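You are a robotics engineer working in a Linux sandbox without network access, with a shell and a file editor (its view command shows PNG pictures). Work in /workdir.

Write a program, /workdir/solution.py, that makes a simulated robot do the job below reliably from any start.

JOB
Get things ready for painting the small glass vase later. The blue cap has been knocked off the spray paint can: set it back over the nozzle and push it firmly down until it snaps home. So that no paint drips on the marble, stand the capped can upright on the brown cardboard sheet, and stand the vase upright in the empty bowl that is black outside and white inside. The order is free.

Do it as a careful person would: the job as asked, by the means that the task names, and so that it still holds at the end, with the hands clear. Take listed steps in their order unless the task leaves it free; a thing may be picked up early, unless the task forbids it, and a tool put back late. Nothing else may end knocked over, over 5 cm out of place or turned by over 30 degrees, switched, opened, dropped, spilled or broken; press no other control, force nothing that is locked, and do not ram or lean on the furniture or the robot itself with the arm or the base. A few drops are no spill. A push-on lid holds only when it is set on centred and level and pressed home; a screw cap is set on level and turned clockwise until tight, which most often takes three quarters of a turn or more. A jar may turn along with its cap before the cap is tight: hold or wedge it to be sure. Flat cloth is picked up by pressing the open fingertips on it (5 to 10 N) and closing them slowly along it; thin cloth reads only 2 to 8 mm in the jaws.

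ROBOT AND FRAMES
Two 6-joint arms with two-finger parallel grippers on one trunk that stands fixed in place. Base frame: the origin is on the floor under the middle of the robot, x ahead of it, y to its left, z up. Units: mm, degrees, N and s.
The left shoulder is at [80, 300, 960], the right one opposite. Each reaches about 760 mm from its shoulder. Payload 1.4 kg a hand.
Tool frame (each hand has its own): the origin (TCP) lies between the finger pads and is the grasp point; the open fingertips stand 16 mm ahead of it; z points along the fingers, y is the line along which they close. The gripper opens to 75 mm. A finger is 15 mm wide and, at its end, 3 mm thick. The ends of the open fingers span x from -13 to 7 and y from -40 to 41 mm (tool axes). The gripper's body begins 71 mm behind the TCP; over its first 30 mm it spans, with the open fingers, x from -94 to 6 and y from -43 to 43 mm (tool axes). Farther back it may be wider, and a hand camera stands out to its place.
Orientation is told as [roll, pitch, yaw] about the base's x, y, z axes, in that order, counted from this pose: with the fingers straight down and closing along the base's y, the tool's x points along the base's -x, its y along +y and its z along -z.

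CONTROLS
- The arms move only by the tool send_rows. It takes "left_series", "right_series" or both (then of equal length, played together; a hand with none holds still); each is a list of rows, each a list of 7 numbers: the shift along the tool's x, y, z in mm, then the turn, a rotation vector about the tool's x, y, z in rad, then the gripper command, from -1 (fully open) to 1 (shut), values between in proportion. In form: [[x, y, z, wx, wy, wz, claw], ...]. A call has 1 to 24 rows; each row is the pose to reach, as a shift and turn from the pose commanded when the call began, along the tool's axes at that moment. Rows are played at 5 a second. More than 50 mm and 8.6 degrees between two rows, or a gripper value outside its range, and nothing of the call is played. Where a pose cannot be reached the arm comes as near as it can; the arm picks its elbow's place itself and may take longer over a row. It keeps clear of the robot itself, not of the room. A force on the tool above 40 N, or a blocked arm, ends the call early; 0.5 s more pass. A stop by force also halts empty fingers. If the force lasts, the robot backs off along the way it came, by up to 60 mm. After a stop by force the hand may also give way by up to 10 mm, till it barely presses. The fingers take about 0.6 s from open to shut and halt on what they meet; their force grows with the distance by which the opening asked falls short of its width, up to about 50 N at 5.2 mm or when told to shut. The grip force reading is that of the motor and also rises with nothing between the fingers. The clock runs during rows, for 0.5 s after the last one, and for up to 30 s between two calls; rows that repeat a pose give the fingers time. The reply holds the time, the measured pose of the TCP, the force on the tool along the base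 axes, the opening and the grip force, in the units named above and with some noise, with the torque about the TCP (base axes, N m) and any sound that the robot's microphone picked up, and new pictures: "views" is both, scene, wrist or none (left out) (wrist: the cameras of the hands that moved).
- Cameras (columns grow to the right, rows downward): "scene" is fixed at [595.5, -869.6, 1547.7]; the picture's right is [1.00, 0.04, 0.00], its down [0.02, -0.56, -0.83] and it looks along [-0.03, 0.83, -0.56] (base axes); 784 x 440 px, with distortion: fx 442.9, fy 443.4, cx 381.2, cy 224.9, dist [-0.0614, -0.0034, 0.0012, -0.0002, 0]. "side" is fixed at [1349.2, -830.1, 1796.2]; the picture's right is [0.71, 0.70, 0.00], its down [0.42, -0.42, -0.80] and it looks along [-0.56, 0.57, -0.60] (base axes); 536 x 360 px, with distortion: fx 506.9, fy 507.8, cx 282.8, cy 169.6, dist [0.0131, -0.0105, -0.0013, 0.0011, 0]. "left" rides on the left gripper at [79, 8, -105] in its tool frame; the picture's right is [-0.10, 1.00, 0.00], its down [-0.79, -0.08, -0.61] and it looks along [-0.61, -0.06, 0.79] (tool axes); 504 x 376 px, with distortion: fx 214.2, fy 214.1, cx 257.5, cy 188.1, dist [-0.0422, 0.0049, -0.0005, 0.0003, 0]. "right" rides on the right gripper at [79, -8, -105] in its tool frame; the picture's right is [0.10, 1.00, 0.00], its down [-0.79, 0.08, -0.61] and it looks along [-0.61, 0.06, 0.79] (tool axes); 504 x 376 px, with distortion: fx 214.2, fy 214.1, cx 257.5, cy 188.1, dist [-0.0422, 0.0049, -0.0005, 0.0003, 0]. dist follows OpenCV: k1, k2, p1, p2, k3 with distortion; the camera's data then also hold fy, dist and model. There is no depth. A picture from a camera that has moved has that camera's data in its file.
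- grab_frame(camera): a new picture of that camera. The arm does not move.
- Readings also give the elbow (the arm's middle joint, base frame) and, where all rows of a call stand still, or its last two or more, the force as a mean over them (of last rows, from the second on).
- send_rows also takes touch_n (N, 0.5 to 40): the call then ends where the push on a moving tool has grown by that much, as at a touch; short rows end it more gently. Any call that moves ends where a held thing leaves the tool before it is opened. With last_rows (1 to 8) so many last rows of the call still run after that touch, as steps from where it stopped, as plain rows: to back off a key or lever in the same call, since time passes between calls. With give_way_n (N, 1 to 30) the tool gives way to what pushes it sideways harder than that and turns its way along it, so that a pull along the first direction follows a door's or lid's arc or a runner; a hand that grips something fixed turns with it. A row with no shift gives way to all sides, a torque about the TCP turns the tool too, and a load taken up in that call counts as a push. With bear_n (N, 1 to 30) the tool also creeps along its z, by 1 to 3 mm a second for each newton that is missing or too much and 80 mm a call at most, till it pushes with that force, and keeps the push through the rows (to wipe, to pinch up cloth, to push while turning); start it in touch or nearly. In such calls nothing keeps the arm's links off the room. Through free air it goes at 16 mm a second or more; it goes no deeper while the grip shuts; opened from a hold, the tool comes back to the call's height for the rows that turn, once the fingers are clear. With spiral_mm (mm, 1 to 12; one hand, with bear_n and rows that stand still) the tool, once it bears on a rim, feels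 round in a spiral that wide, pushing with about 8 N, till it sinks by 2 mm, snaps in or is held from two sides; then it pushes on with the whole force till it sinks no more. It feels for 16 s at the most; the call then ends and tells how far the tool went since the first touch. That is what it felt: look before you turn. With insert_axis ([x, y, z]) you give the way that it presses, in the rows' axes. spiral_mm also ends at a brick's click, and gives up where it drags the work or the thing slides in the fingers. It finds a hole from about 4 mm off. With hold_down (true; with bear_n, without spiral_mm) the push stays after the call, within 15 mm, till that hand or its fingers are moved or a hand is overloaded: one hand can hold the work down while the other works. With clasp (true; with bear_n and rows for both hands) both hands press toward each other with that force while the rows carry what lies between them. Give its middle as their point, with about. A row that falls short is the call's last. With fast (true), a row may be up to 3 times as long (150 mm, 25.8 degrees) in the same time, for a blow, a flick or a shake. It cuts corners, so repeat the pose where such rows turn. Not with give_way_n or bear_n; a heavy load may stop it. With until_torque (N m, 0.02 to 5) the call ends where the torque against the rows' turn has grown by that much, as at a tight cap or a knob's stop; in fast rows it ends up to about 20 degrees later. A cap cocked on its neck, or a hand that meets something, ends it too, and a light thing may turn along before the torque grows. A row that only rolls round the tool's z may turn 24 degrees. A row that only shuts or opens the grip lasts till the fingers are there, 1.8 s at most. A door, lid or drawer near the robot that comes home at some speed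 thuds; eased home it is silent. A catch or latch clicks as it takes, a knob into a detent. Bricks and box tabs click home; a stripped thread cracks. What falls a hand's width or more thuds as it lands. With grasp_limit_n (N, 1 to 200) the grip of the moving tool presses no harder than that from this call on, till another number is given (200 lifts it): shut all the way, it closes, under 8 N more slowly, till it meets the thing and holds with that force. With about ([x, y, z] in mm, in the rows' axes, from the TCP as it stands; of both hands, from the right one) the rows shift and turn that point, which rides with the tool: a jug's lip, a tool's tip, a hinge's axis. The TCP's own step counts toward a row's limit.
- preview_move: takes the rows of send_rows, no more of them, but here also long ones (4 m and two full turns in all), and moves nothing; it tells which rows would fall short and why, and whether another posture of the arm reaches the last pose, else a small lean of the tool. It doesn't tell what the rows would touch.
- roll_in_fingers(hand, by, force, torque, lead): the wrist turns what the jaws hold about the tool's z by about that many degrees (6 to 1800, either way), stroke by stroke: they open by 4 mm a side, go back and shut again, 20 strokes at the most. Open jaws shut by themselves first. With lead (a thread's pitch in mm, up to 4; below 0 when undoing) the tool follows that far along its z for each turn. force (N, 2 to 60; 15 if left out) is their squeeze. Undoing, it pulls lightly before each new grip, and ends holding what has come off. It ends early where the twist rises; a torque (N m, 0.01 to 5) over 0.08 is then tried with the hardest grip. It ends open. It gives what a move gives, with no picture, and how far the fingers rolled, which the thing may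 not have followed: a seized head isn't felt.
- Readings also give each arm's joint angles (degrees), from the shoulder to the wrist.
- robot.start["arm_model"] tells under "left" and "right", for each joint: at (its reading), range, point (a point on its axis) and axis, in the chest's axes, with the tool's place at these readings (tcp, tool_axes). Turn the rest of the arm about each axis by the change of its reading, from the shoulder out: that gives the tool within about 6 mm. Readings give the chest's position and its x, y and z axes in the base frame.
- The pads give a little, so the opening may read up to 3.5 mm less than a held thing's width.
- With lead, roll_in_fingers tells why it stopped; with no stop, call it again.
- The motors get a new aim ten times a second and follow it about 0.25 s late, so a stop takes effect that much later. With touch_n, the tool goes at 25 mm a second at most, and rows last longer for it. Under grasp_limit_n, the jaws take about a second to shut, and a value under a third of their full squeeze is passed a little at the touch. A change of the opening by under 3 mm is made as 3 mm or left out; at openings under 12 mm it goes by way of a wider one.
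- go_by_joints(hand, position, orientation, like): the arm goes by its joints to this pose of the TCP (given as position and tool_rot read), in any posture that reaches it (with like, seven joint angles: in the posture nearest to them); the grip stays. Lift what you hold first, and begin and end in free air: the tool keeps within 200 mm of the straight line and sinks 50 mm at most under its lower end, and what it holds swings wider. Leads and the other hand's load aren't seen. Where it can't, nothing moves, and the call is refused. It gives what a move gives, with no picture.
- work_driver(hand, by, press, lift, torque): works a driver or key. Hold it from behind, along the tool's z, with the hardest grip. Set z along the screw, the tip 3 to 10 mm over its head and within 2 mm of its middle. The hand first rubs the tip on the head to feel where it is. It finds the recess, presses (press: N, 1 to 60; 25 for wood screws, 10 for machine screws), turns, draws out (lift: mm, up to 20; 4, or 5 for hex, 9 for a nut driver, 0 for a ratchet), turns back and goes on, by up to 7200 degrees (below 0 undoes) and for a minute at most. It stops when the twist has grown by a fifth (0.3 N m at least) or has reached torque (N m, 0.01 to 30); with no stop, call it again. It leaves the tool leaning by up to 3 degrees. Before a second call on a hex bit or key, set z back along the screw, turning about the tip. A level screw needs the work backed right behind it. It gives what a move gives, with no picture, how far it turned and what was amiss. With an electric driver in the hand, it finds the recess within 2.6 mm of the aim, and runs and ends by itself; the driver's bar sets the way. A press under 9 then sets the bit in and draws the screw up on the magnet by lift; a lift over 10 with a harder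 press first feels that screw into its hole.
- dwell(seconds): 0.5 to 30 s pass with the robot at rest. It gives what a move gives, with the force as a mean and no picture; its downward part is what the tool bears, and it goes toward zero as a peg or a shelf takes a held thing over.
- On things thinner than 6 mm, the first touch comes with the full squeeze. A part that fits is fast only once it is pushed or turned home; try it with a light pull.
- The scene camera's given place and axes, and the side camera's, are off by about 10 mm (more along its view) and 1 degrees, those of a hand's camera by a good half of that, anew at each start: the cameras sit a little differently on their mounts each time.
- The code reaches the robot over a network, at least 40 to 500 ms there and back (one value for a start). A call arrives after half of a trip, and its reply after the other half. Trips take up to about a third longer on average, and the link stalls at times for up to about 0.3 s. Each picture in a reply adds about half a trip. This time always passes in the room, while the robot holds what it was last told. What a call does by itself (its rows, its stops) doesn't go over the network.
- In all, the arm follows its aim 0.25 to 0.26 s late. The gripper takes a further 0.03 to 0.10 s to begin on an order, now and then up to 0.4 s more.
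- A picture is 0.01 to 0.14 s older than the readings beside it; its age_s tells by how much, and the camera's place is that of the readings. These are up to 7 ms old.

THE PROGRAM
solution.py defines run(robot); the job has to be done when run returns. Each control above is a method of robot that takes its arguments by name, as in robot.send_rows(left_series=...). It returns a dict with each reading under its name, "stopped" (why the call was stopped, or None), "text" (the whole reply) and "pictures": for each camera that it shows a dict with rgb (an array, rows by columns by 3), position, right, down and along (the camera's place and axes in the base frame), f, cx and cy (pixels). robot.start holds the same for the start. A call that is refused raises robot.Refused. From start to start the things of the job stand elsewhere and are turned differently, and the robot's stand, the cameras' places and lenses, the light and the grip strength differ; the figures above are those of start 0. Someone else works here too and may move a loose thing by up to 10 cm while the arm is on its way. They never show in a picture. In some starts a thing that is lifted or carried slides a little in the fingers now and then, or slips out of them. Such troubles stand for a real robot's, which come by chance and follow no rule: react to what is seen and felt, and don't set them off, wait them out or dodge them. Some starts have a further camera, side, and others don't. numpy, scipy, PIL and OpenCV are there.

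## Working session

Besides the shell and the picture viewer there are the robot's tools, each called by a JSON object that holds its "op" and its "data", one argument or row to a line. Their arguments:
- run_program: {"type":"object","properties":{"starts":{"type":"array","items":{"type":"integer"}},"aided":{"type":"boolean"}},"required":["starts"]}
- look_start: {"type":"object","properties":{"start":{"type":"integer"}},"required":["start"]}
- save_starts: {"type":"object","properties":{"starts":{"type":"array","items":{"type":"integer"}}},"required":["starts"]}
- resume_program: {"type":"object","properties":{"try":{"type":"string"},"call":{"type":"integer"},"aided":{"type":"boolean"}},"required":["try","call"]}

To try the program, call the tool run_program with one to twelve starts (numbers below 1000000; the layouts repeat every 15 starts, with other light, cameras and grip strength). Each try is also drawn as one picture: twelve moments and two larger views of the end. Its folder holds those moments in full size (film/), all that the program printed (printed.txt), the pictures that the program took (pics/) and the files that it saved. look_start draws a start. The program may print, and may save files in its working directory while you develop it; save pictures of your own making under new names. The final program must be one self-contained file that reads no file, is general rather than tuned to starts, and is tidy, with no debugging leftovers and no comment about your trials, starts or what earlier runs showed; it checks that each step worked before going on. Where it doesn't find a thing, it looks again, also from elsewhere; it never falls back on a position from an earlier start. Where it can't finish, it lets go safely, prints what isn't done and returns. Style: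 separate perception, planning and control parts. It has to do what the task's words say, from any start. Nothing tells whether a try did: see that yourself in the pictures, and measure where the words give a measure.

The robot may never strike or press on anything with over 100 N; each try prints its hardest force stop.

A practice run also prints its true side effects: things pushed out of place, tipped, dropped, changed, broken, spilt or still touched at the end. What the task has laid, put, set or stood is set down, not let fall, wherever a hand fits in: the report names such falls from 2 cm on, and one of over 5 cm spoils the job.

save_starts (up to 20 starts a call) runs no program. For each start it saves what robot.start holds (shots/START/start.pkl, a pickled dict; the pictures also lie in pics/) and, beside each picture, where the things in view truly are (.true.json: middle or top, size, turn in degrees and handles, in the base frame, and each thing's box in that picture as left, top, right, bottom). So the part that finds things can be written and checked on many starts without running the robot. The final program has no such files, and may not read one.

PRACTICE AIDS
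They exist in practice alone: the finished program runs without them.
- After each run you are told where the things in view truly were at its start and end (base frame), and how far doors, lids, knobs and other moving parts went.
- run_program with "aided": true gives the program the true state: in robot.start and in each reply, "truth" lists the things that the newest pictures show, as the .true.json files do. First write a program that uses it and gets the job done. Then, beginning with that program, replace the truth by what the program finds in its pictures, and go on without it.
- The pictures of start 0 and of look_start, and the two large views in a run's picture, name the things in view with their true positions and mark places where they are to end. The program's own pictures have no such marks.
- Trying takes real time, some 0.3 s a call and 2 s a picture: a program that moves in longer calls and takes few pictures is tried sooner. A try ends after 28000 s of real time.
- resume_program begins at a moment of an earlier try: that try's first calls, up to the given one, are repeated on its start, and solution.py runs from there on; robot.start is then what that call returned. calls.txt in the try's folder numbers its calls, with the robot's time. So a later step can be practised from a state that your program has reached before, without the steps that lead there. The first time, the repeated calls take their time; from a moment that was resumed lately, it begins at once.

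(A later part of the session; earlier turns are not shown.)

```bash
cd /workdir/dev; cat p3_plan.py p4_ctl.py
```

```text
# ======================================================================================
# Planning: which hand, from where, and by which route
# ======================================================================================

Grip = namedtuple("Grip", "height depth pitches force openings weight run_in")
Way = namedtuple("Way", "hand pitch azimuth roll", defaults=[0])

# depth: how far the grasp point goes past the thing's axis
# run_in: the stops of the approach, as distances behind and above the grasp
GRIPS = {
    CAN: Grip(120, 3, (70, 75, 65, 80), 30, (60, 70), 4.0, ((190, 70), (145, 35), (100, 10), (55, 0), (0, 0))),
    CAP: Grip(33, 6, (50, 46, 54, 58), 4, (48, 67), 0.1, ((170, 130), (130, 90), (90, 50), (55, 15), (0, 0))),
    VASE: Grip(95, 4, (66, 70, 75, 79, 82), 15, (26, 42), 1.5, ((190, 80), (140, 45), (95, 15), (50, 3), (0, 0))),
}
GRIPS[CAPPED] = GRIPS[CAN]
LIGHT_GRIP = 4  # under this force the vase, held by its lip, swings upright
BY_LIP = Grip(111, -5, range(15, 61, 5), LIGHT_GRIP, (26, 42), 1.0, ((110, 45), (75, 15), (40, 0), (15, 0), (0, 0)))
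BY_BELLY = [Grip(30, -3, range(15, 61, 5), 12, (60, 73), 1.5, ((140, 70), (100, 30), (60, 0), (35, 0), (0, 0))),
            Grip(17, -6, range(48, 67, 3), 12, (58, 73), 1.2, ((140, 70), (100, 30), (60, 6), (30, 4), (0, 4)))]
HANGING_PITCH = 60
CARRY_HEIGHT = 28  # of a carried thing's foot over the counter
PASS_HEIGHT = 16  # of a carried thing's foot over the nozzle or the bowl's rim
FINGERTIP = np.array([7.0, 0.0, 15.0])  # the edge that presses the cap, in the tool frame
HARDEST_PRESS = 40
EYE, GAZE = np.array([79.0, 0.0, -105.0]), np.array([-0.61, 0.0, 0.79])  # of a hand's camera

HAND_HULL = np.concatenate([
    [(x, side * y, z) for side in (-1, 1) for x, y, z in
     ((7, 40, 15), (-6, 40, 13), (7, 45, -13), (-37, 40, -23), (7, 54, -35), (7, 63, -60), (-20, 63, -60))],
    box((7, 7, 1), (-20, 20, 3), (-65, -65, 1)),
    box((-94, 6, 5), (-43, 43, 4), (-71, -101, 2)),
    box((-80, -8, 3), (-36, 36, 3), (-130, -190, 3)),
    box((68, 100, 2), (-30, 30, 3), (-121, -121, 1)),
    box((30, 85, 3), (-30, 30, 3), (-95, -95, 1)),
])


def hull_of(thing, held):
    """Points on a held thing's outside, in the tool frame."""
    rings = [np.interp(max(z, 30), *thing.profile) * heading(a) + z * UP
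             for a in range(0, 360, 45) for z in (0, thing.height / 2, thing.height)]
    return np.array(rings) @ held.R.T + held.p


def clearance(pose, hull, others):
    """The least distance between a hull and the things that stand about."""
    points = hull @ pose.R.T + pose.p
    return min((thing.distance(where, points).min() for thing, where in others.items()), default=np.inf)


def bearing(hand, place):
    return azimuth_of(place - LINKAGE[hand].base)


def nearer_hand(place):
    return min(HANDS, key=lambda hand: gap(place, LINKAGE[hand].base))


def polar(hand, radius, inward, height, pitch):
    """A pose by its distance from the shoulder and its angle towards the other arm's side."""
    azimuth = -inward if hand == "left" else inward
    return Pose(LINKAGE[hand].base * [1, 1, 0] + radius * heading(azimuth) + height * UP,
                tool_axes(azimuth, pitch))


def perch(hand, towards=None):
    """A pose above everything on the counter, facing a place or else straight ahead."""
    azimuth = 0 if towards is None else np.clip(bearing(hand, towards), -45, 45)
    return polar(hand, 300, -azimuth if hand == "left" else azimuth, 1170, 50)


def aimed(pose, point, within):
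    """The pose, dipped as far as it takes to have a point within so many degrees of the camera's gaze."""
    azimuth = azimuth_of(pose.R[:, 2])
    for pitch in np.arange(np.degrees(np.arccos(-pose.R[2, 2])), 31, -2):
        pose = Pose(pose.p, tool_axes(azimuth, pitch))
        if unit(point - pose.p - pose.R @ EYE) @ pose.R @ GAZE > np.cos(np.radians(within)):
            break
    return pose


def overlook(hand, place):
    return aimed(shifted(perch(hand, place), -20 * UP), place, 28)


def pose_at(way, point, back=0, up=0):
    """The hand's pose behind and above a point; it rises where it cannot come farther back."""
    room = max(0, gap(point, LINKAGE[way.hand].base) - 255)
    return Pose(point - min(back, room) * heading(way.azimuth) + (up + max(0, back - room) / 2) * UP,
                tool_axes(way.azimuth, way.pitch))


def grasp_pose(way, thing, place, back=0, up=0):
    """The hand's pose on its way to a grasp; farther off it dips so as to keep the thing's foot in view."""
    grip = GRIPS[thing]
    pose = pose_at(way, place + grip.height * UP + grip.depth * heading(way.azimuth), back, up)
    return pose if back < 90 else aimed(pose, place - thing.radius * heading(way.azimuth), 37)


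def pinch_pose(way, grip, pose, back=0, up=0):
    """The hand's pose on its way, along its fingers, to a grasp of a fallen thing."""
    axes = tool_axes(way.azimuth, way.pitch, way.roll)
    return Pose(on_axis(pose, grip.height) + (grip.depth - back) * axes[:, 2] + up * UP, axes)


def descent(headroom):
    """The stops, as distances behind and above a place, by which a thing comes down on it."""
    return (20, headroom), (0, min(headroom, 40))


def press_pose(way, top, back=0, up=0):
    return pose_at(way, top - tool_axes(way.azimuth, way.pitch) @ FINGERTIP, back, up)


def off_middle(sheet, place):
    """How far a place lies from the sheet's middle; below 1 it is well inside, with room all round."""
    return abs((place - sheet.p) @ sheet.R[:, :2] / (SHEET_SIZE[:2] / 2 - (130, 118))).max(-1)


class Planner:
    """Chooses hands, directions and places that are in reach and keep clear of the other things."""

    def __init__(self, scene):
        self.scene = scene

    def joints(self, hand, pose):
        return LINKAGE[hand].joints_for(pose, self.scene.errors[hand])

    def slack(self, hand, pose):
        return LINKAGE[hand].slack(self.joints(hand, pose))

    def merit(self, hand, poses, thing, hull=HAND_HULL):
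        """Above 0 where all poses are in reach and touch nothing but `thing`; 20 where so with ease."""
        others = self.scene.others(thing)
        return min(20, *(min(1.5 * (self.slack(hand, pose) - 3), clearance(pose, hull, others) - 4)
                         for pose in poses))

    def headroom(self, thing, place):
        """How high over a place a thing is free to move sideways."""
        return max([CARRY_HEIGHT] + [pose.p[2] + other.height + PASS_HEIGHT - place[2]
                                     for other, pose in self.scene.others(thing).items()
                                     if gap(pose.p, place) < other.radius])

    def best_way(self, hand, pitch, thing, place, stops):
        """The merit of the best direction from which to hold a thing at a place, and that way."""
        options = []
        for swing in (0, -12, 12, -24, 24, -36, 36):
            way = Way(hand, pitch, bearing(hand, place) + swing)
            merit = self.merit(hand, [grasp_pose(way, thing, place, *stop) for stop in stops], thing)
            options.append((merit - 0.15 * abs(swing), way))
        return max(options, key=lambda option: option[0])

    def taking(self, hand, pitch, thing, place):
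        return self.best_way(hand, pitch, thing, place, (*GRIPS[thing].run_in, (0, self.headroom(thing, place))))

    def setting(self, hand, pitch, thing, place):
        return self.best_way(hand, pitch, thing, place, (*descent(self.headroom(thing, place)), (0, 0), (80, 10)))

    def grasp(self, thing, source, target):
        """The way to take a thing so that it can be set down on a target, or None."""
        options = []
        for hand in HANDS:
            for rank, pitch in enumerate(GRIPS[thing].pitches):
                setting, _ = self.setting(hand, pitch, thing, target)
                if setting > 0:
                    taking, way = self.taking(hand, pitch, thing, source)
                    far = gap(source, LINKAGE[hand].base) + gap(target, LINKAGE[hand].base)
                    options += [(min(taking, setting) - 2 * rank - far / 100, way)] * int(taking > 0)
        return max(options, key=lambda option: option[0])[1] if options else None

    def pinch(self, grip, pose, hands=HANDS):
        """The merit of the best way to take the fallen vase by a grip, and that way; below 0 if there is none."""
        point, options = on_axis(pose, grip.height), [(-np.inf, None)]
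        fingers = HAND_HULL[:, 2] > -30
        for hand, swing, pitch, roll in product(hands, range(-90, 91, 15), grip.pitches, range(-45, 46, 15)):
            way = Way(hand, pitch, bearing(hand, point) + swing, roll)
            grasp = pinch_pose(way, grip, pose, *grip.run_in[-1])
            skew = abs(np.degrees(np.arcsin(grasp.R[:, 1] @ pose.R[:, 2])))
            if skew > (25 if grip is BY_LIP else 15) or self.slack(hand, grasp) < 0:
                continue
            points = HAND_HULL @ grasp.R.T + grasp.p
            over = points[:, 2] - self.scene.level
            merit = min(12, 4 + self.merit(hand, [grasp, pinch_pose(way, grip, pose, 50)], VASE),
                        VASE.distance(pose, points[~fingers]).min() - 4, over[~fingers].min() - 8,
                        3 * over[fingers].min())
            options += [(merit / (1 + skew / 25 + abs(roll) / 60 + pitch / 200), way)] * int(merit > 0)
        return max(options, key=lambda option: option[0])

    def free_places(self, thing, near, margin):
        """Places with room for a thing, the nearest first; they lie among those where things have stood."""
        low, high = self.scene.ground()
        places = lattice(low + (20, 0), high, 20, [self.scene.level])
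        places = places[self.scene.room(places, thing) > margin]
        return places[np.argsort(gap(places.T, near))]

    def relaying(self, way, grip, pose):
        """Where to lay the vase, held by its belly, so that its lip comes in reach: the hand's pose, or None."""
        grasp = pinch_pose(way, grip, pose, *grip.run_in[-1])
        held, best = relative(grasp, pose), (0, None)
        hull = np.concatenate([HAND_HULL, hull_of(VASE, held)])
        for place in self.free_places(VASE, LINKAGE[way.hand].base, 60)[:30:4]:
            for swing in (-75, -50, -25, 0, 25, 50, 75):
                there = Pose(np.r_[place[:2], grasp.p[2]],
                             tool_axes(bearing(way.hand, place) + swing, way.pitch, way.roll))
                laid = compose(there, held)
                if (on_axis(laid, LIP_HEIGHT)[0] > self.scene.ground()[0][0]
                        and self.merit(way.hand, [there], VASE, hull) > 6):
                    merit = self.pinch(BY_LIP, laid, [way.hand])[0] - abs(swing) / 75
                    best = max(best, (merit, there), key=lambda option: option[0])
            if best[0] > 6:
                break
        return best[1]

    def stopover(self, thing, source, target):
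        """A place on the way where one grasp can leave a thing for another, or None."""
        for share in (0.4, 0.3, 0.5, 0.2, 0.6, 0.7):
            place = np.r_[(source + share * (target - source))[:2], self.scene.level]
            if (self.scene.room(place, thing) > 70 and self.grasp(thing, source, place)
                    and self.grasp(thing, place, target)):
                return place
        return None

    def resting_place(self, hand, pitch, thing, near):
        """Where to stand a held thing for the time being: the nearest free place in reach, else right below."""
        for place in self.free_places(thing, near, thing.radius + 25):
            if self.setting(hand, pitch, thing, place)[0] > 3:
                return place
        return np.r_[near[:2], self.scene.level]

    def route(self, hand, start, goal, thing, hull):
        """Poses that lead from start to goal, as low and as straight as the things about allow."""
        across = unit(np.cross(goal.p - start.p, UP))
        options = []
        for rise, aside in ((None, 0), (0, 0), (0, 70), (0, -70), (50, 0), (110, 0), (170, 0)):
            poses = [goal]
            if rise is not None:
                top = max(start.p[2], goal.p[2]) + rise
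                first, last = (shifted(pose, (top - pose.p[2]) * UP) for pose in (start, goal))
                poses = [first, shifted(between(first, last, 0.5), aside * across), last, goal]
            samples = [between(a, b, t) for a, b in zip([start] + poses, poses) for t in np.linspace(0.1, 1, 10)]
            risk = (rise or 0) / 8 if thing else 0
            options.append((self.merit(hand, samples, thing, hull) - len(options) - risk, poses))
        poses = max(options, key=lambda option: option[0])[1]
        return [b for a, b in zip([start] + poses, poses) if np.linalg.norm(b.p - a.p) > 3 or b is goal]

    def press(self, top):
        """The steepest way of the nearer hand to press straight down on the cap's top, or None."""
        hand = nearer_hand(top)
        for pitch in range(46, 84, 3):
            way = Way(hand, pitch, bearing(hand, top))
            touch = press_pose(way, top)
            q = self.joints(hand, touch)
            pressing = q - LINKAGE[hand].give(q, FINGERTIP, HARDEST_PRESS * UP)
            if LINKAGE[hand].slack(pressing) > 4 and self.merit(hand, [touch, shifted(touch, 25 * UP)], CAPPED) > 8:
                return way
        return None

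    def can_be_capped(self, place, slack):
        seat, pitch = place + CAP_SEAT * UP, max(GRIPS[CAP].pitches)
        return any(all(self.slack(hand, grasp_pose(Way(hand, pitch, bearing(hand, place)), CAP, seat, *stop)) > slack
                       for stop in descent(CAN.height + PASS_HEIGHT - CAP_SEAT)) for hand in HANDS)

    def capping_spot(self, sheet):
        """The place on the sheet, nearest its middle, where a hand can lower the cap onto the can, or None."""
        corner = SHEET_SIZE[:2] / 2 - 50
        spots = lattice(-corner, corner, 10, [SHEET_SIZE[2]]) @ sheet.R.T + sheet.p
        for spot in spots[np.argsort(off_middle(sheet, spots) + gap(spots.T, sheet.p) / 200)]:
            if self.scene.room(spot, CAN) > 90 and self.can_be_capped(spot, 14):
                return spot
        return None


# ======================================================================================
# Control
# ======================================================================================

OPEN, SHUT = -1.0, 1.0
NO_LOAD = np.zeros(3), np.zeros(3)


class Setback(Exception):
    """A step did not go as planned; its text tells what was seen or felt."""


class Impasse(Setback):
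    """No way to go on is seen."""


class Link:
    """The connection to the robot, with its newest readings and what its microphone has heard."""

    def __init__(self, robot):
        self.robot, self.readings, self.heard = robot, robot.start, []

    def call(self, name, **arguments):
        try:
            reply = getattr(self.robot, name)(**arguments)
        except self.robot.Refused as refusal:
            raise Setback(f"{name} was refused: {refusal}") from None
        if "left_position" in reply:
            self.readings = reply
        self.heard += [line for line in reply["text"].splitlines() if line.startswith("heard")]
        return reply

    def read_pose(self, hand):
        axes = euler("xyz", self.readings[hand + "_tool_rot"]) @ FINGERS_DOWN
        return Pose(np.array(self.readings[hand + "_position"], float), axes)

    def opening(self, hand):
        return self.readings[hand + "_opening"]

    def view(self, camera):
        if camera in HANDS:
            self.call("dwell", seconds=0.5)
        picture = self.call("grab_frame", camera=camera)["pictures"][camera]
        return View(camera, picture, self.read_pose(camera) if camera in HANDS else None)


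class Arm:
    """Moves one hand between true poses, making up for its error, its friction and its load.

    The joints are springs, so a force is made by commanding them past the pose that they hold.
    """

    FRICTION = np.array([0.15, 0.5, 0.45, 0.4, 0.12, 0.12])  # degrees by which a joint trails, at first

    def __init__(self, link, hand, errors):
        self.link, self.hand, self.errors, self.linkage = link, hand, errors, LINKAGE[hand]
        self.command, self.claw = link.read_pose(hand), OPEN
        self.adrift = False  # after a stop the commanded pose is only roughly known
        self.bias, self.friction = np.zeros(6), self.FRICTION
        self.lead = np.zeros(6)  # the direction in which each joint last moved
        self.load = NO_LOAD  # a point in the tool frame, and the force on it

    @property
    def pose(self):
        return self.linkage.true_pose(self.link.read_pose(self.hand), self.errors[self.hand])

    @property
    def joints(self):
        return self.linkage.inverse(self.link.read_pose(self.hand))

    def joints_for(self, pose):
        return self.linkage.joints_for(pose, self.errors[self.hand])

    def give(self, q, point, force):
        return self.linkage.give(q + self.errors[self.hand][:6], point, force)

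    def command_for(self, q):
        return self.linkage.forward(self.linkage.limited(q + self.bias))

    def play(self, commands, **options):
        """Send the commands as rows, with more rows between those that are too far apart."""
        rows = []
        for last, command in zip([self.command] + commands, commands):
            parts = 1 + int(max(np.linalg.norm(command.p - last.p) / 48, angle_between(last, command) / 8.3))
            rows += [between(last, command, share) for share in np.arange(1, parts + 1) / parts]
        while rows:
            steps = [relative(self.command, row) for row in rows[:24]]
            series = [[*map(float, step.p), *map(float, turn_of(step.R)), self.claw] for step in steps]
            reply = self.link.call("send_rows", **{self.hand + "_series": series}, **options)
            self.command, rows = rows[len(steps) - 1], rows[24:]
            if reply["stopped"] or "out of reach" in reply["text"]:
                self.command, self.adrift = self.link.read_pose(self.hand), True
                raise Setback(reply["stopped"] or f"the {self.hand} hand fell short of a pose")

    def move(self, target, speed=150):
        """One straight move with soft ends, at about `speed` mm/s."""
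        here = self.pose
        seconds = max(np.linalg.norm(target.p - here.p) / speed, angle_between(here, target) / 24)
        count = max(1, int(np.ceil(5 * seconds)) + (seconds > 0.2))
        if count > 22:
            self.move(between(here, target, 0.5), speed)
            return self.move(target, speed)
        t = np.arange(1, count + 1) / count
        path = [self.joints] + [self.joints_for(between(here, target, share))
                                for share in t - 0.08 * np.sin(2 * np.pi * t)]
        self.lead, commands = np.zeros(6), []
        for before, q in zip(path, path[1:]):
            self.lead = np.clip(self.lead + 7 * (q - before), -1, 1)
            commands.append(self.command_for(q + self.lead * self.friction - self.give(q, *self.load)))
        self.play(commands)

    def settle(self, target, speed=150, across=1.2, height=3.0):
        """Move, then correct till the hand is within the tolerances (mm) and about a degree."""
        for _ in range(6):
            self.move(target, speed)
            miss = np.clip(self.joints_for(target) - self.joints, -1, 1)
            self.bias = np.clip(self.bias + 0.2 * miss, -1.5, 1.5)
            self.friction = np.clip(self.friction + 0.2 * miss * self.lead, 0.4 * self.FRICTION, 2 * self.FRICTION)
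            here = self.pose
            if (gap(here.p, target.p) < across and abs(here.p[2] - target.p[2]) < height
                    and angle_between(here, target) < 1):
                break

    def lift(self, height, point, weight):
        """Raise a thing that hangs at `point` (tool frame), and learn its weight from the sag."""
        target = shifted(self.pose, height * UP)
        for _ in range(4):
            self.load = point, -weight * UP
            self.move(target, 40)
            per_newton = self.give(self.joints, point, -UP)
            extra = (self.joints - self.joints_for(target)) @ per_newton / (per_newton @ per_newton)
            if abs(extra) < 0.6:
                break
            weight = np.clip(weight + extra, 0, 7)

    def push(self, point, forces):
        """Hold the pose and bear down at `point` (tool frame) with each of the forces in turn."""
        q = self.joints
        self.play([self.command_for(q - self.give(q, point, force * UP)) for force in forces])

    def grip(self, claw, force=200):
        self.claw = claw
        self.play([self.command] * 8, grasp_limit_n=force)

    def take_bearings(self):
        """After a stop: command the pose outright, so that it is known again."""
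        if self.adrift:
            self.bias = np.zeros(6)
            self.command = self.command_for(self.joints - self.give(self.joints, *self.load))
            angles = Rotation.from_matrix(self.command.R @ FINGERS_DOWN).as_euler("xyz", degrees=True)
            self.link.call("go_by_joints", hand=self.hand, position=self.command.p.tolist(),
                           orientation=angles.tolist(), like=list(self.link.readings[self.hand + "_joint angles"]))
            self.adrift = False
```

```bash
cd /workdir/dev; cat p5_job.py
```

```text
# ======================================================================================
# The job
# ======================================================================================

MOUNT_POSES = (310, 0, 1220, 72), (310, 20, 1230, 80), (310, -15, 1200, 62)
SURVEY_POSES = (330, 15, 1160, 55), (300, 35, 1170, 43), (250, 8, 1140, 32)
SECOND_LOOK_POSES = (360, 42, 1165, 52), (380, 22, 1165, 45), (330, -10, 1160, 45)


class Hand:
    """What one hand can do with its eye on the work: fetch a thing, carry it and set it down."""

    def __init__(self, link, scene, planner, name):
        self.link, self.scene, self.planner, self.name = link, scene, planner, name
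        self.arm = Arm(link, name, scene.errors)
        self.thing = self.grip = self.held = None  # what it holds, how, and its pose in the tool frame

    def look(self):
        return self.scene.view(self.name)

    def rise(self):
        """From wherever it starts, come up in front of the counter and learn the camera's mount."""
        x, y, z = self.arm.pose.p
        self.arm.move(Pose(np.array([min(x, 330), y, max(z, 1010)]), tool_axes(0, 12)))
        self.arm.move(polar(self.name, 250, 0, 1140, 33))
        for pose in MOUNT_POSES:
            self.arm.move(polar(self.name, *pose))
            if self.scene.learn_mount(self.name):
                break

    def look_from(self, poses):
        views = []
        for pose in poses:
            self.arm.move(pose)
            views.append(self.look())
        self.park()
        return views

    def look_at(self, place):
        return self.look_from([overlook(self.name, place)])[0]

    def travel(self, goal, speed=150):
        hull = np.concatenate([HAND_HULL, hull_of(self.thing, self.held)]) if self.thing else HAND_HULL
        for pose in self.planner.route(self.name, self.arm.pose, goal, self.thing, hull):
            self.arm.move(pose, speed)

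    def is_low(self):
        return self.arm.pose.p[2] < perch(self.name).p[2] - 40

    def back_out(self):
        here = self.arm.pose
        back, up = (85, 10) if here.p[2] > self.scene.level + 88 else (45, 75)
        self.arm.move(Pose(pose_at(Way(self.name, 0, azimuth_of(here.R[:, 2])), here.p, back, up).p, here.R), 70)

    def park(self):
        if self.is_low():
            self.travel(perch(self.name, self.arm.pose.p))
        if np.linalg.norm(self.arm.pose.p - perch(self.name).p) > 15:
            self.arm.move(perch(self.name))

    def watch(self, thing, limit=20, view=None):
        """Look again for a thing that the hand is making for."""
        moved = self.scene.spot(thing, view or self.look())
        if moved is None:
            del self.scene.poses[thing]
            raise Setback(f"the {thing.name} is not where it was")
        if moved > limit:
            raise Setback(f"the {thing.name} is {moved:.0f} mm from where it was")

    def take(self, thing, grip, approach):
        """Close in on a thing, looking again at each stop, and grip it.

        `approach` gives the hand's pose for the thing's pose and a stop.
        """
        poses = self.scene.poses
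        self.arm.move(perch(self.name, poses[thing].p))
        self.travel(approach(poses[thing], *grip.run_in[0]))
        self.watch(thing, 30)
        for stop in grip.run_in[1:]:
            move = self.arm.settle if stop[0] < 80 else self.arm.move
            move(approach(poses[thing], *stop), 70)
            self.watch(thing)
        grasp = approach(poses[thing], *grip.run_in[-1])
        if np.linalg.norm(self.arm.pose.p - grasp.p) > 3:
            self.arm.settle(grasp, 40)
        self.arm.grip(SHUT, grip.force)
        self.thing, self.grip, self.held = thing, grip, relative(self.arm.pose, poses[thing])
        self.held = shifted(self.held, on_axis(self.held, grip.height) * [0, -1, 0])
        self.check_grip()

    def fetch(self, thing, way):
        grip = GRIPS[thing]
        self.take(thing, grip, lambda pose, *stop: grasp_pose(way, thing, pose.p, *stop))
        self.held = Pose(self.held.p, self.held.R @ euler("z", way.azimuth))
        self.arm.lift(self.planner.headroom(thing, self.scene.poses[thing].p),
                      on_axis(self.held, 0.4 * thing.height), grip.weight)
        self.check_hold()

    def draw_nearer(self, way, grip, there):
        """Take the fallen vase by its belly and lay it down again with the hand at `there`."""
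        self.take(VASE, grip, partial(pinch_pose, way, grip))
        there = Pose(np.r_[there.p[:2], self.arm.pose.p[2]], there.R)
        self.arm.lift(CARRY_HEIGHT, on_axis(self.held, 0.4 * VASE.height), grip.weight)
        self.travel(shifted(there, CARRY_HEIGHT * UP), 70)
        self.check_grip()
        self.set_down(there)
        self.watch(VASE, 40)
        self.park()

    def stand_up(self, way):
        """Raise the fallen vase by its lip, so lightly that it swings upright, and stand it on the counter."""
        self.take(VASE, BY_LIP, partial(pinch_pose, way, BY_LIP))
        start, lip = self.arm.pose, on_axis(self.held, LIP_HEIGHT)
        lying = compose(start, self.held)
        belly, length = on_axis(lying, BELLY_HEIGHT), LIP_HEIGHT - BELLY_HEIGHT
        self.arm.load = lip, -0.7 * UP
        for rise in (0.7, 1.5, 5):
            self.arm.move(Pose(belly + (length + 5) * unit(lying.R[:, 2] + rise * UP) - start.R @ lip, start.R), 50)
            self.hang(lip)
        self.arm.lift(self.planner.headroom(VASE, belly - BELLY_HEIGHT * UP), lip, GRIPS[VASE].weight)
        self.arm.move(Pose(self.arm.pose.p, tool_axes(way.azimuth, HANGING_PITCH)), 50)
        self.hang(lip)
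        self.check_hold()
        self.put_back()

    def hang(self, lip):
        """Take the vase to hang straight down from its lip (tool frame)."""
        here = self.arm.pose
        self.held = relative(here, Pose(here.p + here.R @ lip - LIP_HEIGHT * UP, euler("z", azimuth_of(here.R[:, 2]))))

    def holds(self):
        low, high = self.grip.openings
        return low < self.link.opening(self.name) < high

    def check_grip(self):
        if not self.holds():
            raise Setback(f"the jaws read {self.link.opening(self.name):.0f} mm, not the {self.thing.name}'s width")

    def check_hold(self):
        """Make sure that the thing is still held and see how it sits now; gives the picture.

        A vase that does not hang straight is let swing upright.
        """
        for loosened in (False, True):
            view = self.look()
            self.check_grip()
            pose = self.scene.in_hand(self.thing, view, compose(self.arm.pose, self.held), self.grip.height)
            if self.thing is not VASE or loosened or pose and lean(pose) < 11:
                break
            self.arm.grip(SHUT, LIGHT_GRIP)
        if pose:
            self.held = relative(self.arm.pose, pose)
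        return view

    def holding_at(self, way, place, back=0, up=0):
        """The hand's pose that has the held thing upright behind and above a place."""
        foot, axes = pose_at(way, place, back, up)
        axes = righting(axes @ self.held.R[:, 2]) @ axes
        return Pose(foot - axes @ self.held.p, axes)

    def level_pitch(self):
        """The hand's pitch at which the held thing is upright."""
        return np.degrees(np.arccos(-self.held.R[2, 2]))

    def way_to(self, place):
        merit, way = self.planner.setting(self.name, self.level_pitch(), self.thing, place)
        if merit < -10:
            raise Setback(f"the hand cannot take the {self.thing.name} to its place as it holds it")
        return way

    def set_down(self, pose):
        """Lower the hand to a pose, and on till what is below bears the thing; then let go and back out."""
        point, force = self.arm.load
        if self.grip is GRIPS[VASE]:
            self.arm.grip(SHUT, LIGHT_GRIP)
        lowest = pose.p[2] - 25
        while True:
            self.arm.move(pose, 25)
            before = self.arm.pose.p[2]
            self.arm.push(point, np.linspace(force[2], 1.5, 7)[1:])
            sunk = before - self.arm.pose.p[2]
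            if sunk < 6:
                break
            pose = shifted(pose, -sunk * UP)
            if pose.p[2] < lowest:
                raise Setback(f"nothing bears the {self.thing.name}")
        self.arm.push(point, [0])
        left = compose(self.arm.pose, self.held)
        self.scene.poses[self.thing] = left if self.grip in BY_BELLY else upright(left, 0)
        self.release()
        self.back_out()

    def carry_to(self, place):
        """Take the held thing to a free place and stand it there."""
        way = self.way_to(place)
        self.travel(self.holding_at(way, place, up=CARRY_HEIGHT), 90)
        self.check_hold()
        self.arm.settle(self.holding_at(way, place, up=15), 40, across=3)
        self.set_down(self.holding_at(way, place))

    def put_back(self):
        """Leave the held thing on the counter nearby."""
        pose = compose(self.arm.pose, self.held)
        if self.grip in BY_BELLY:
            height = on_axis(pose, BELLY_HEIGHT)[2] - BELLY_HEIGHT - self.scene.level
            return self.set_down(shifted(self.arm.pose, -height * UP))
        below = np.r_[pose.p[:2], self.scene.level]
        rise = below[2] + self.planner.headroom(self.thing, below) - pose.p[2]
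        self.arm.move(shifted(self.arm.pose, max(0, rise) * UP), 40)
        self.carry_to(self.planner.resting_place(self.name, self.level_pitch(), self.thing, pose.p))

    def forget_load(self):
        self.thing = self.grip = self.held = None
        self.arm.load = NO_LOAD

    def release(self):
        self.forget_load()
        self.arm.grip(OPEN)

    def recover(self):
        """After a setback: put back what is still held, and come clear with the jaws open."""
        if self.thing:
            self.link.call("dwell", seconds=1)
            if not self.holds():
                self.scene.poses.pop(self.thing, None)
                self.forget_load()
        self.arm.take_bearings()
        if self.thing:
            self.put_back()
        elif self.arm.claw != OPEN or self.is_low():
            self.release()
            self.back_out()
        self.park()


class Job:
    """The goals, each worked towards from whatever state the things are in."""

    ATTEMPTS = 12

    def __init__(self, robot):
        self.link = Link(robot)
        self.scene = Scene(self.link)
        self.planner = Planner(self.scene)
        self.hands = {name: Hand(self.link, self.scene, self.planner, name) for name in HANDS}
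        self.can = CAN  # CAPPED once the cap sits on it

    # ---- looking

    def fixed_views(self):
        return [self.scene.view(camera) for camera in self.scene.fixed]

    def look_about(self, poses):
        return [view for name, hand in self.hands.items()
                for view in hand.look_from([polar(name, *pose) for pose in poses])] + self.fixed_views()

    def has_surveyed(self):
        return bool(self.scene.poses)

    def survey(self):
        for hand in self.hands.values():
            hand.rise()
        views = []
        for poses in (SURVEY_POSES, SECOND_LOOK_POSES):
            if len(self.scene.poses) < len(LANDMARKS):
                views += self.look_about(poses)
                self.scene.calibrate(views)
        for thing in (SHEET, VASE):
            self.scene.search(thing, views)

    def pose_of(self, thing):
        """Where a thing is; if that is not known, it is looked for from several sides."""
        for poses in (SURVEY_POSES, SECOND_LOOK_POSES):
            if thing not in self.scene.poses:
                self.scene.search(thing, self.look_about(poses))
        if thing not in self.scene.poses:
            raise Impasse(f"the {thing.name} is nowhere to be seen")
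        return self.scene.poses[thing]

    def place_of(self, thing):
        return self.pose_of(thing).p

    def glance(self, *things):
        """Look from above whether things are still in their places; gives the picture."""
        place = self.place_of(things[0])
        view = self.hands[nearer_hand(place)].look_at(place)
        for thing in things:
            if thing in self.scene.poses and self.scene.spot(thing, view) is None:
                del self.scene.poses[thing]
            self.place_of(thing)
        return view

    def confirm(self, thing, busy):
        """Make sure, with other cameras than that of the busy hand, that a thing has not been moved."""
        place = self.place_of(thing)
        for camera in self.scene.fixed + [name for name in HANDS if name != busy.name]:
            view = self.hands[camera].look_at(place) if camera in HANDS else self.scene.view(camera)
            pose = self.scene.sight(thing, view)
            if pose and gap(pose.p, place) < 18:
                return
            if pose:
                self.scene.poses[thing] = pose
                raise Setback(f"the {thing.name} is {gap(pose.p, place):.0f} mm from where it was")
        raise Setback(f"the {thing.name} is not seen where it was")

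    # ---- moving things

    def fetch(self, thing, target):
        """Pick a thing up so that it can go to a target, by way of a stopover if need be; gives the hand."""
        if is_fallen(self.pose_of(thing)):
            self.stand_vase_up()
        way = self.planner.grasp(thing, self.place_of(thing), target)
        if not way:
            stopover = self.planner.stopover(thing, self.place_of(thing), target)
            if stopover is None:
                raise Impasse(f"no hand can take the {thing.name} from where it stands to its place")
            self.move(thing, stopover)
            return self.fetch(thing, target)
        hand = self.hands[way.hand]
        hand.fetch(thing, way)
        return hand

    def move(self, thing, place):
        hand = self.fetch(thing, place)
        hand.carry_to(place)
        hand.watch(thing)
        hand.park()

    # ---- the cap

    def seat(self):
        return self.place_of(CAN) + CAP_SEAT * UP

    def bring_can_in_reach(self):
        """Have the can where it can be capped, and in the middle of the sheet if that is such a place."""
        can, cap, _ = map(self.place_of, (CAN, CAP, SHEET))
        sheet = self.scene.poses[SHEET]
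        spot = self.planner.capping_spot(sheet)
        if spot is not None and gap(spot, can) < 25 and self.planner.can_be_capped(can, 6):
            return
        no_gain = spot is None or off_middle(sheet, can) < 1 or off_middle(sheet, spot) > 0.9
        if no_gain and self.planner.can_be_capped(can, 10) and self.planner.grasp(CAP, cap, self.seat()):
            return
        if spot is None:
            raise Impasse("there is no place in reach to cap the can")
        self.move(CAN, spot)

    def put_cap_on(self):
        hand = self.fetch(CAP, self.seat())
        way, high = hand.way_to(self.seat()), self.planner.headroom(CAP, self.seat())
        hand.travel(hand.holding_at(way, self.seat(), 80, high), 110)
        hand.watch(CAN, 25, hand.check_hold())
        hand.arm.settle(hand.holding_at(way, self.seat(), 48, high), 50, across=3, height=2.5)
        hand.arm.move(hand.holding_at(way, self.seat(), *descent(high)[0]), 50)
        for up in (descent(high)[1][1], 26, 14, 6):
            hand.arm.settle(hand.holding_at(way, self.seat(), up=up), 40, across=1.2 if up < 20 else 3)
            self.scene.spot(CAN, hand.check_hold(), 12)
        hand.set_down(hand.holding_at(way, self.seat()))
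        if not self.scene.cap_on_can(hand.look()):
            raise Setback("the cap does not sit level on the can")
        self.scene.join_cap()
        self.can = CAPPED

    def press_cap(self):
        def top():
            return self.place_of(CAPPED) + CAPPED.height * UP

        way = self.planner.press(top())
        if not way:
            raise Impasse("no hand can press on the cap")
        hand = self.hands[way.hand]
        hand.travel(press_pose(way, top(), 70, 20))
        hand.arm.grip(0.5)
        hand.watch(CAPPED)
        hand.arm.settle(press_pose(way, top(), up=12), 60, across=2)
        hand.watch(CAPPED)
        hand.arm.settle(press_pose(way, top(), up=5), 20, across=1.5)
        hand.arm.move(press_pose(way, top(), up=-1), 15)
        for force in range(24, HARDEST_PRESS + 1, 4):
            hand.arm.push(FINGERTIP, np.r_[np.linspace(0, force, 11)[1:], [force] * 4, np.linspace(force, 1, 10)[1:]])
            if self.has_snapped():
                break
        hand.arm.move(press_pose(way, top(), up=20), 40)
        hand.back_out()
        hand.arm.grip(OPEN)
        hand.watch(CAPPED)
        hand.park()
        if not self.has_snapped():
            self.scene.part_cap()
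            self.can = CAN
            raise Setback("the cap did not snap home")

    def has_snapped(self):
        return any("snap" in sound for sound in self.link.heard)

    def cap_can(self):
        if self.can is CAN:
            self.bring_can_in_reach()
            self.put_cap_on()
        self.press_cap()

    # ---- the can

    def can_is_on_sheet(self):
        self.glance(SHEET, self.can)
        return off_middle(self.scene.poses[SHEET], self.place_of(self.can)) < 1

    def stand_can_on_sheet(self):
        self.move(self.can, self.place_of(SHEET) + SHEET_SIZE[2] * UP)

    # ---- the vase

    def vase_is_in_bowl(self):
        view = self.glance(BOWL)
        if VASE in self.scene.poses and gap(self.place_of(VASE), self.place_of(BOWL)) > BOWL.radius:
            return False
        self.scene.poses.pop(VASE, None)
        return self.scene.vase_in_bowl([view] + self.fixed_views())

    def draw_vase_nearer(self):
        for grip in BY_BELLY:
            _, way = self.planner.pinch(grip, self.pose_of(VASE))
            there = way and self.planner.relaying(way, grip, self.pose_of(VASE))
            if there:
                return self.hands[way.hand].draw_nearer(way, grip, there)
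        raise Impasse("the vase lies where no hand can take it")

    def stand_vase_up(self):
        """Raise the fallen vase; where its lip is out of reach, it is first drawn nearer."""
        if not self.planner.pinch(BY_LIP, self.pose_of(VASE))[1]:
            self.draw_vase_nearer()
        _, way = self.planner.pinch(BY_LIP, self.pose_of(VASE))
        if not way:
            raise Setback("the vase's lip is still out of reach")
        hand = self.hands[way.hand]
        hand.stand_up(way)
        hand.watch(VASE, 30)
        hand.park()

    def stand_vase_in_bowl(self):
        def floor():
            return self.place_of(BOWL) + BOWL_FLOOR * UP

        hand = self.fetch(VASE, floor())
        way, high = hand.way_to(floor()), self.planner.headroom(VASE, floor())
        hand.travel(hand.holding_at(way, floor(), 125, high), 90)
        self.scene.spot(BOWL, hand.check_hold(), 12)
        hand.arm.move(hand.holding_at(way, floor(), *descent(high)[0]), 90)
        self.scene.spot(BOWL, hand.check_hold(), 12)
        self.confirm(BOWL, hand)
        hand.arm.move(hand.holding_at(way, floor(), *descent(high)[1]), 50)
        hand.arm.settle(hand.holding_at(way, floor(), up=18), 50, across=2)
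        hand.set_down(hand.holding_at(way, floor()))
        hand.park()

    # ---- seeing it through

    def recover(self):
        for hand in self.hands.values():
            for _ in range(3):
                try:
                    hand.recover()
                    break
                except Setback as setback:
                    print("Setback while clearing:", setback)

    def pursue(self, is_reached, work):
        """Work till a goal is seen to be reached, anew after each setback; tells whether it is."""
        attempts = self.ATTEMPTS
        while attempts >= 0:
            try:
                if is_reached():
                    return True
                if attempts:
                    work()
            except Setback as setback:
                print("Setback:", setback)
                attempts -= 4 * isinstance(setback, Impasse)
                self.recover()
            attempts -= 1
        return False


def run(robot):
    job = Job(robot)
    goals = {"the cap is not snapped onto the can": (job.has_snapped, job.cap_can),
             "the can does not stand on the sheet": (job.can_is_on_sheet, job.stand_can_on_sheet),
             "the vase does not stand in the bowl": (job.vase_is_in_bowl, job.stand_vase_in_bowl)}
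    undone = list(goals)
    if job.pursue(job.has_surveyed, job.survey):
        reached = [lack for lack, goal in goals.items() if job.pursue(*goal)]
        undone = [lack for lack, goal in goals.items() if lack not in reached or not job.pursue(*goal)]
    print("Not done: " + "; ".join(undone) if undone else "Done.")
```

```bash
cd /workdir/dev; cat trace.py; echo ------; cat y2.py; echo -----; cat g3.py; cat b2.py
```

```text
"""Development wrapper: runs main.run with recording and a trace."""
import sys; sys.path.insert(0,'/workdir/dev')
import main as M, pickle, time, numpy as np, functools
np.set_printoptions(precision=1,suppress=True,linewidth=200)
N={'can':'spray paint can','capped can':'spray paint can','cap':'lid','bowl':'cereal bowl','vase':'bud vase','sheet':'scrap cardboard sheet'}
LOG=open('trace.txt','w'); VIEWS=[]; STATE={}
def log(*a): print(*a,file=LOG,flush=True)
class Rec:
    def __init__(s,robot):
        s.r=robot; s.start=robot.start; s.Refused=robot.Refused; s.n=0; s.t=0; s.truth={}; s.calls=[]; s.upd(robot.start)
    def upd(s,r):
        for t in r.get('truth',[]): s.truth[t['name']]=t
    def __getattr__(s,n):
        f=getattr(s.r,n)
        def g(**k):
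            r=f(**k); s.upd(r); s.n+=1; s.t=r.get('time',s.t); s.calls.append((n,k,{a:b for a,b in r.items() if a!='pictures'}))
            if n=='grab_frame': STATE['pic']=r['pictures'][k['camera']]
            ex=[l for l in r['text'].split('\n') if not l.startswith(('time','left_','right_','chest','taken','stops so')) and 'allow a turn' not in l]
            if ex: log('   >>',s.n,s.t,ex); print('>>',s.n,ex)
            return r
        return g
def tr(name):
    t=STATE['rec'].truth.get(N[name])
    return '' if not t or 'centre' not in t else f"T {t['centre'][0]:.0f},{t['centre'][1]:.0f},{t.get('foot_top_z',[0])[0]:.0f} /{t.get('tilt')}"
def wrap(cls,name,after=None,before=None):
    f=getattr(cls,name)
    @functools.wraps(f)
    def g(*a,**k):
        if before: before(*a,**k)
        r=f(*a,**k)
        if after: after(r,*a,**k)
        return r
    setattr(cls,name,g)
wrap(M.Hand,'release',lambda r,s:log('    released',*[f'{n}: {tr(n)};' for n in ('can','cap','vase')]))
def P(p): return None if p is None else f'{p.p} lean {p.R[:2,2]*57.3}'
def fmt(x): return x.name if isinstance(x,M.Thing) else f'{x.hand} p{x.pitch:.0f} a{x.azimuth:.0f} r{x.roll}' if isinstance(x,M.Way) else '' if isinstance(x,(M.View,M.Pose,list,M.Grip)) else str(np.round(x,1)) if isinstance(x,(np.ndarray,float)) else str(x)[:20]
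def sup(r,*a,**k): STATE['sup']=max(STATE.get('sup',0),r.support if r else 0)
def clr(*a,**k): STATE['sup']=0; STATE['riv']=''
wrap(M,'fit_pose',sup)
wrap(M,'match_glass',lambda r,*a,**k:STATE.update(sup=r[1],gl=r[0].p))
wrap(M,'find_glass',lambda r,*a,**k:STATE.update(riv=' rival %.2f %s'%(r[1],Q(r[0]))))
wrap(M,'refine_glass',lambda r,*a,**k:STATE.update(sup=r[1]) if a[-1]==5 else 0)
def Q(p): return p and (f'{p.p}' if not M.is_fallen(p) else f'mid {M.on_axis(p,58)} lean {M.lean(p):.0f} az {M.azimuth_of(p.R[:,2]):.0f}')
wrap(M.Planner,'pinch',lambda r,s,g,p,*a:a or log('    pinch',g.height,'%.1f'%r[0],r[1] and fmt(r[1])))
wrap(M.Planner,'relaying',lambda r,s,*a:log('    relaying',r and (r.p,M.azimuth_of(r.R[:,2]))))
def kept(r,s,c):
    VIEWS.append(dict(n=STATE['rec'].n,camera=c,pic=STATE['pic'],pose=r.pose,read=r.read,mount=s.mounts.get(c),opening=s.link.opening(c) if c in M.HANDS else None,truth={k:STATE['rec'].truth.get(v) for k,v in N.items()},poses={t.name:p for t,p in s.poses.items()},level=s.level))
wrap(M.Scene,'view',kept)
wrap(M.Scene,'sight',lambda r,s,t,v,*a,**k:log(f"    v{len(VIEWS)-1} {v.camera[:2]} sight",t.name,'%.2f'%STATE['sup'],Q(r),tr(t.name),STATE['riv']),clr)
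wrap(M.Scene,'vase_in_bowl',lambda r,s,*a:log('    vase_in_bowl',r,STATE['riv'],tr('vase')),clr)
wrap(M.Planner,'route',lambda r,s,h,a,b,t,*k:len(r)>1 and log('    route',t and t.name,a.p.round(),*[p.p.round() for p in r]))
wrap(M.Scene,'in_hand',lambda r,s,t,v,e,*a:log(f"    v{len(VIEWS)-1} in_hand",t.name,'sup %.2f'%STATE['sup'],P(r),r and r.p-e.p,'o',s.link.opening(v.camera),tr(t.name)),clr)
wrap(M.Scene,'search',lambda r,s,t,*a:log('  search',t.name,Q(s.poses.get(t)),tr(t.name),STATE['riv']),clr)
wrap(M.Scene,'calibrate',lambda r,s,*a:log('  cal',round(s.level,1),{h:s.errors[h] for h in M.HANDS},[(t.name,p.p[:2],tr(t.name)[:22]) for t,p in s.poses.items()]))
wrap(M.Scene,'cap_on_can',lambda r,s,*a:log('    cap_on_can',r,tr('cap')))
wrap(M.Arm,'lift',lambda r,s,*a:log('    lifted w %.1f'%-s.load[1][2],'fr',s.friction*10))
def pushb(s,*a): STATE['z']=s.pose.p
wrap(M.Arm,'push',lambda r,s,p,f:log('    push %.1f'%max(f),s.pose.p-STATE['z']),pushb)
for cls in(M.Job,M.Hand):
    for n in [n for n in vars(cls) if not n.startswith('_') and callable(getattr(cls,n)) and n not in('look','holding_at','check_grip','check_hold','watch','place_of','pose_of','take','hang','way_to','look_about','travel','back_out','release','is_low','look_from','fixed_views','seat','has_snapped','cap_can','level_pitch','forget_load','look_at','has_surveyed','holds','pursue','recover','park','rise')]:
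        wrap(cls,n,before=lambda s,*a,n=n,cls=cls,**k:log('' if cls is M.Job else '  ',n,getattr(s,'name',''),*map(fmt,a),f"[call {STATE['rec'].n} t {STATE['rec'].t} cpu {time.process_time():.0f}]"))
M.print=lambda *a:(log('PRINT',*a),print(*a))
def run(robot):
    rec=STATE['rec']=Rec(robot)
    try: M.run(rec)
    finally:
        pickle.dump(dict(views=VIEWS,calls=rec.calls),open('trace.pkl','wb')); log('END',*[f'{n}: {tr(n)};' for n in N if n!='capped can'],'cpu %.0f'%time.process_time())
------
import sys; sys.path.insert(0,'/workdir/dev')
import importlib.util
spec=importlib.util.spec_from_file_location('tw','/workdir/dev/trace.py'); T=importlib.util.module_from_spec(spec); spec.loader.exec_module(T)
M=T.M
from main import *
def go(robot):
    rng=np.random.default_rng(int(np.asarray(robot.start['pictures']['scene']['rgb']).sum())%100000)
    job=M.Job(robot); job.survey(); sc=job.scene; P=job.planner
    hand=job.hands['left']; arm=hand.arm
    def once(f):
        done=[]
        def work(): f(); done.append(1)
        return job.pursue(lambda:bool(done),work)
    edge=sc.poses[CAP].p[0]-120; v,b=sc.poses[VASE].p,sc.poses[BOWL].p
    for i in range(5000):
        c=v+rng.uniform(0,.6)*(b-v)+rng.normal(size=3)*[40,40,0]; az=bearing('left',c)+rng.normal()*80; c[2]=sc.level
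        if min(sc.room(c+d*heading(az),VASE) for d in(0,50,100,130))>48 and min(c[0],(c+130*heading(az))[0])>edge+50 and sc.room(c-50*heading(az),VASE)>35 and gap(c,LINKAGE['left'].base)<600: break
    print('topple at',c.round(),'rel',round(az-bearing('left',c)))
    once(lambda:job.move(VASE,c))
    def topple():
        c=sc.poses[VASE].p; R=tool_axes(bearing('left',c),48); at=lambda d,z:Pose(c+d*heading(az)+z*UP-R@[0,0,10],R)
        arm.grip(0.9); arm.move(at(-50,170)); arm.move(at(-50,100)); arm.move(at(38,96),30); arm.move(at(20,170)); arm.grip(OPEN); hand.park()
    if sc.poses.get(VASE) and not is_fallen(sc.poses[VASE]): once(topple)
    sc.poses.pop(VASE,None); T.log('TOPPLED',T.STATE['rec'].n)
    print('result',job.pursue(job.vase_is_in_bowl,job.stand_vase_in_bowl))
M.run=go
run=T.run
-----
from tv import *
import main as M
def scene_of(r):
    sc=Scene.__new__(Scene); sc.level=r['level']; sc.poses={t:r['poses'][t.name] for t in (CAN,CAP,CAPPED,BOWL) if t.name in r['poses']}; return sc
def surveys(V):
    """index ranges of complete look-abouts"""
    n=6+len({v.camera for v in V}-set(HANDS))
    return [V[i:i+n] for i in range(len(V)-n) if [v.camera for v in V[i:i+7]]==['left']*3+['right']*3+['scene'] and i>0]
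def opts(): return ' '.join('%.2f/%.0f/%.0f'%(o[2],lean(o[1]),azimuth_of(o[1].R[:,2])) for o in sorted(M.DEBUG,key=lambda o:-o[0])[:5])
if __name__=='__main__':
  for run in sys.argv[1:]:
    V,d=load(run); SS=surveys(V); seen=set()
    for S in SS:
        t=S[-1].r['truth']['vase']; key=tuple(t['centre'])
        if key in seen: continue
        seen.add(key); sc=scene_of(S[-1].r); t0=time.time()
        p,s=find_glass(S,VASE.fine,sc.open_places(*Scene.AREA,sc.level),sc.can_rest)
        print(run,t['centre'],t['tilt'],(on_axis(p,58)-t['centre']).round(),opts(),'%.0fs'%(time.time()-t0))
from tv import *
def sheet_of(V,pose,h=190,n=4):
    row=[]
    for v in V:
        c=on_axis(pose,58)
        uv=v.project(np.array([c+[x,y,z] for x in(-70,70) for y in(-70,70) for z in(-40,50)])); b=np.r_[uv.min(0),uv.max(0)]
        if v.shows(c[None],v.project(c[None]))[0]:
            im=overlay(v,[(VASE.coarse,pose,None)],3,b); s=h/im.shape[0]; row.append(cv2.resize(im,None,fx=s,fy=s,interpolation=cv2.INTER_AREA)[:h,:int(1.5*h)])
    return [row[i:i+n] for i in range(0,len(row),n)]
if __name__=='__main__':
    V,d=load('027_start4'); S=V[19:27]; print([v.camera for v in S])
    T=np.array(S[-1].r['truth']['vase']['centre']); best=[]
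    for az in range(0,360,15):
        ax=heading(az)*np.cos(np.radians(10))-UP*np.sin(np.radians(10))
        p,s=refine_glass(S,VASE.fine,Pose(T-58*ax,axes_along(ax)),33,(15,15,3),8); best.append((s,az,p))
    s,az,p=max(best,key=lambda b:b[0]); print(s,az,on_axis(p,58),lean(p),[round(float(outline_scores(v,VASE.fine,p.p[None],1,p.R)[0]),2) for v in S])
    q=S[-1].r; q=V[27].r['poses']['vase']; print([round(float(outline_scores(v,VASE.fine,q.p[None],1,q.R)[0]),2) for v in S])
    cv2.imwrite('b1.png',grid(sheet_of(S,p)))
```

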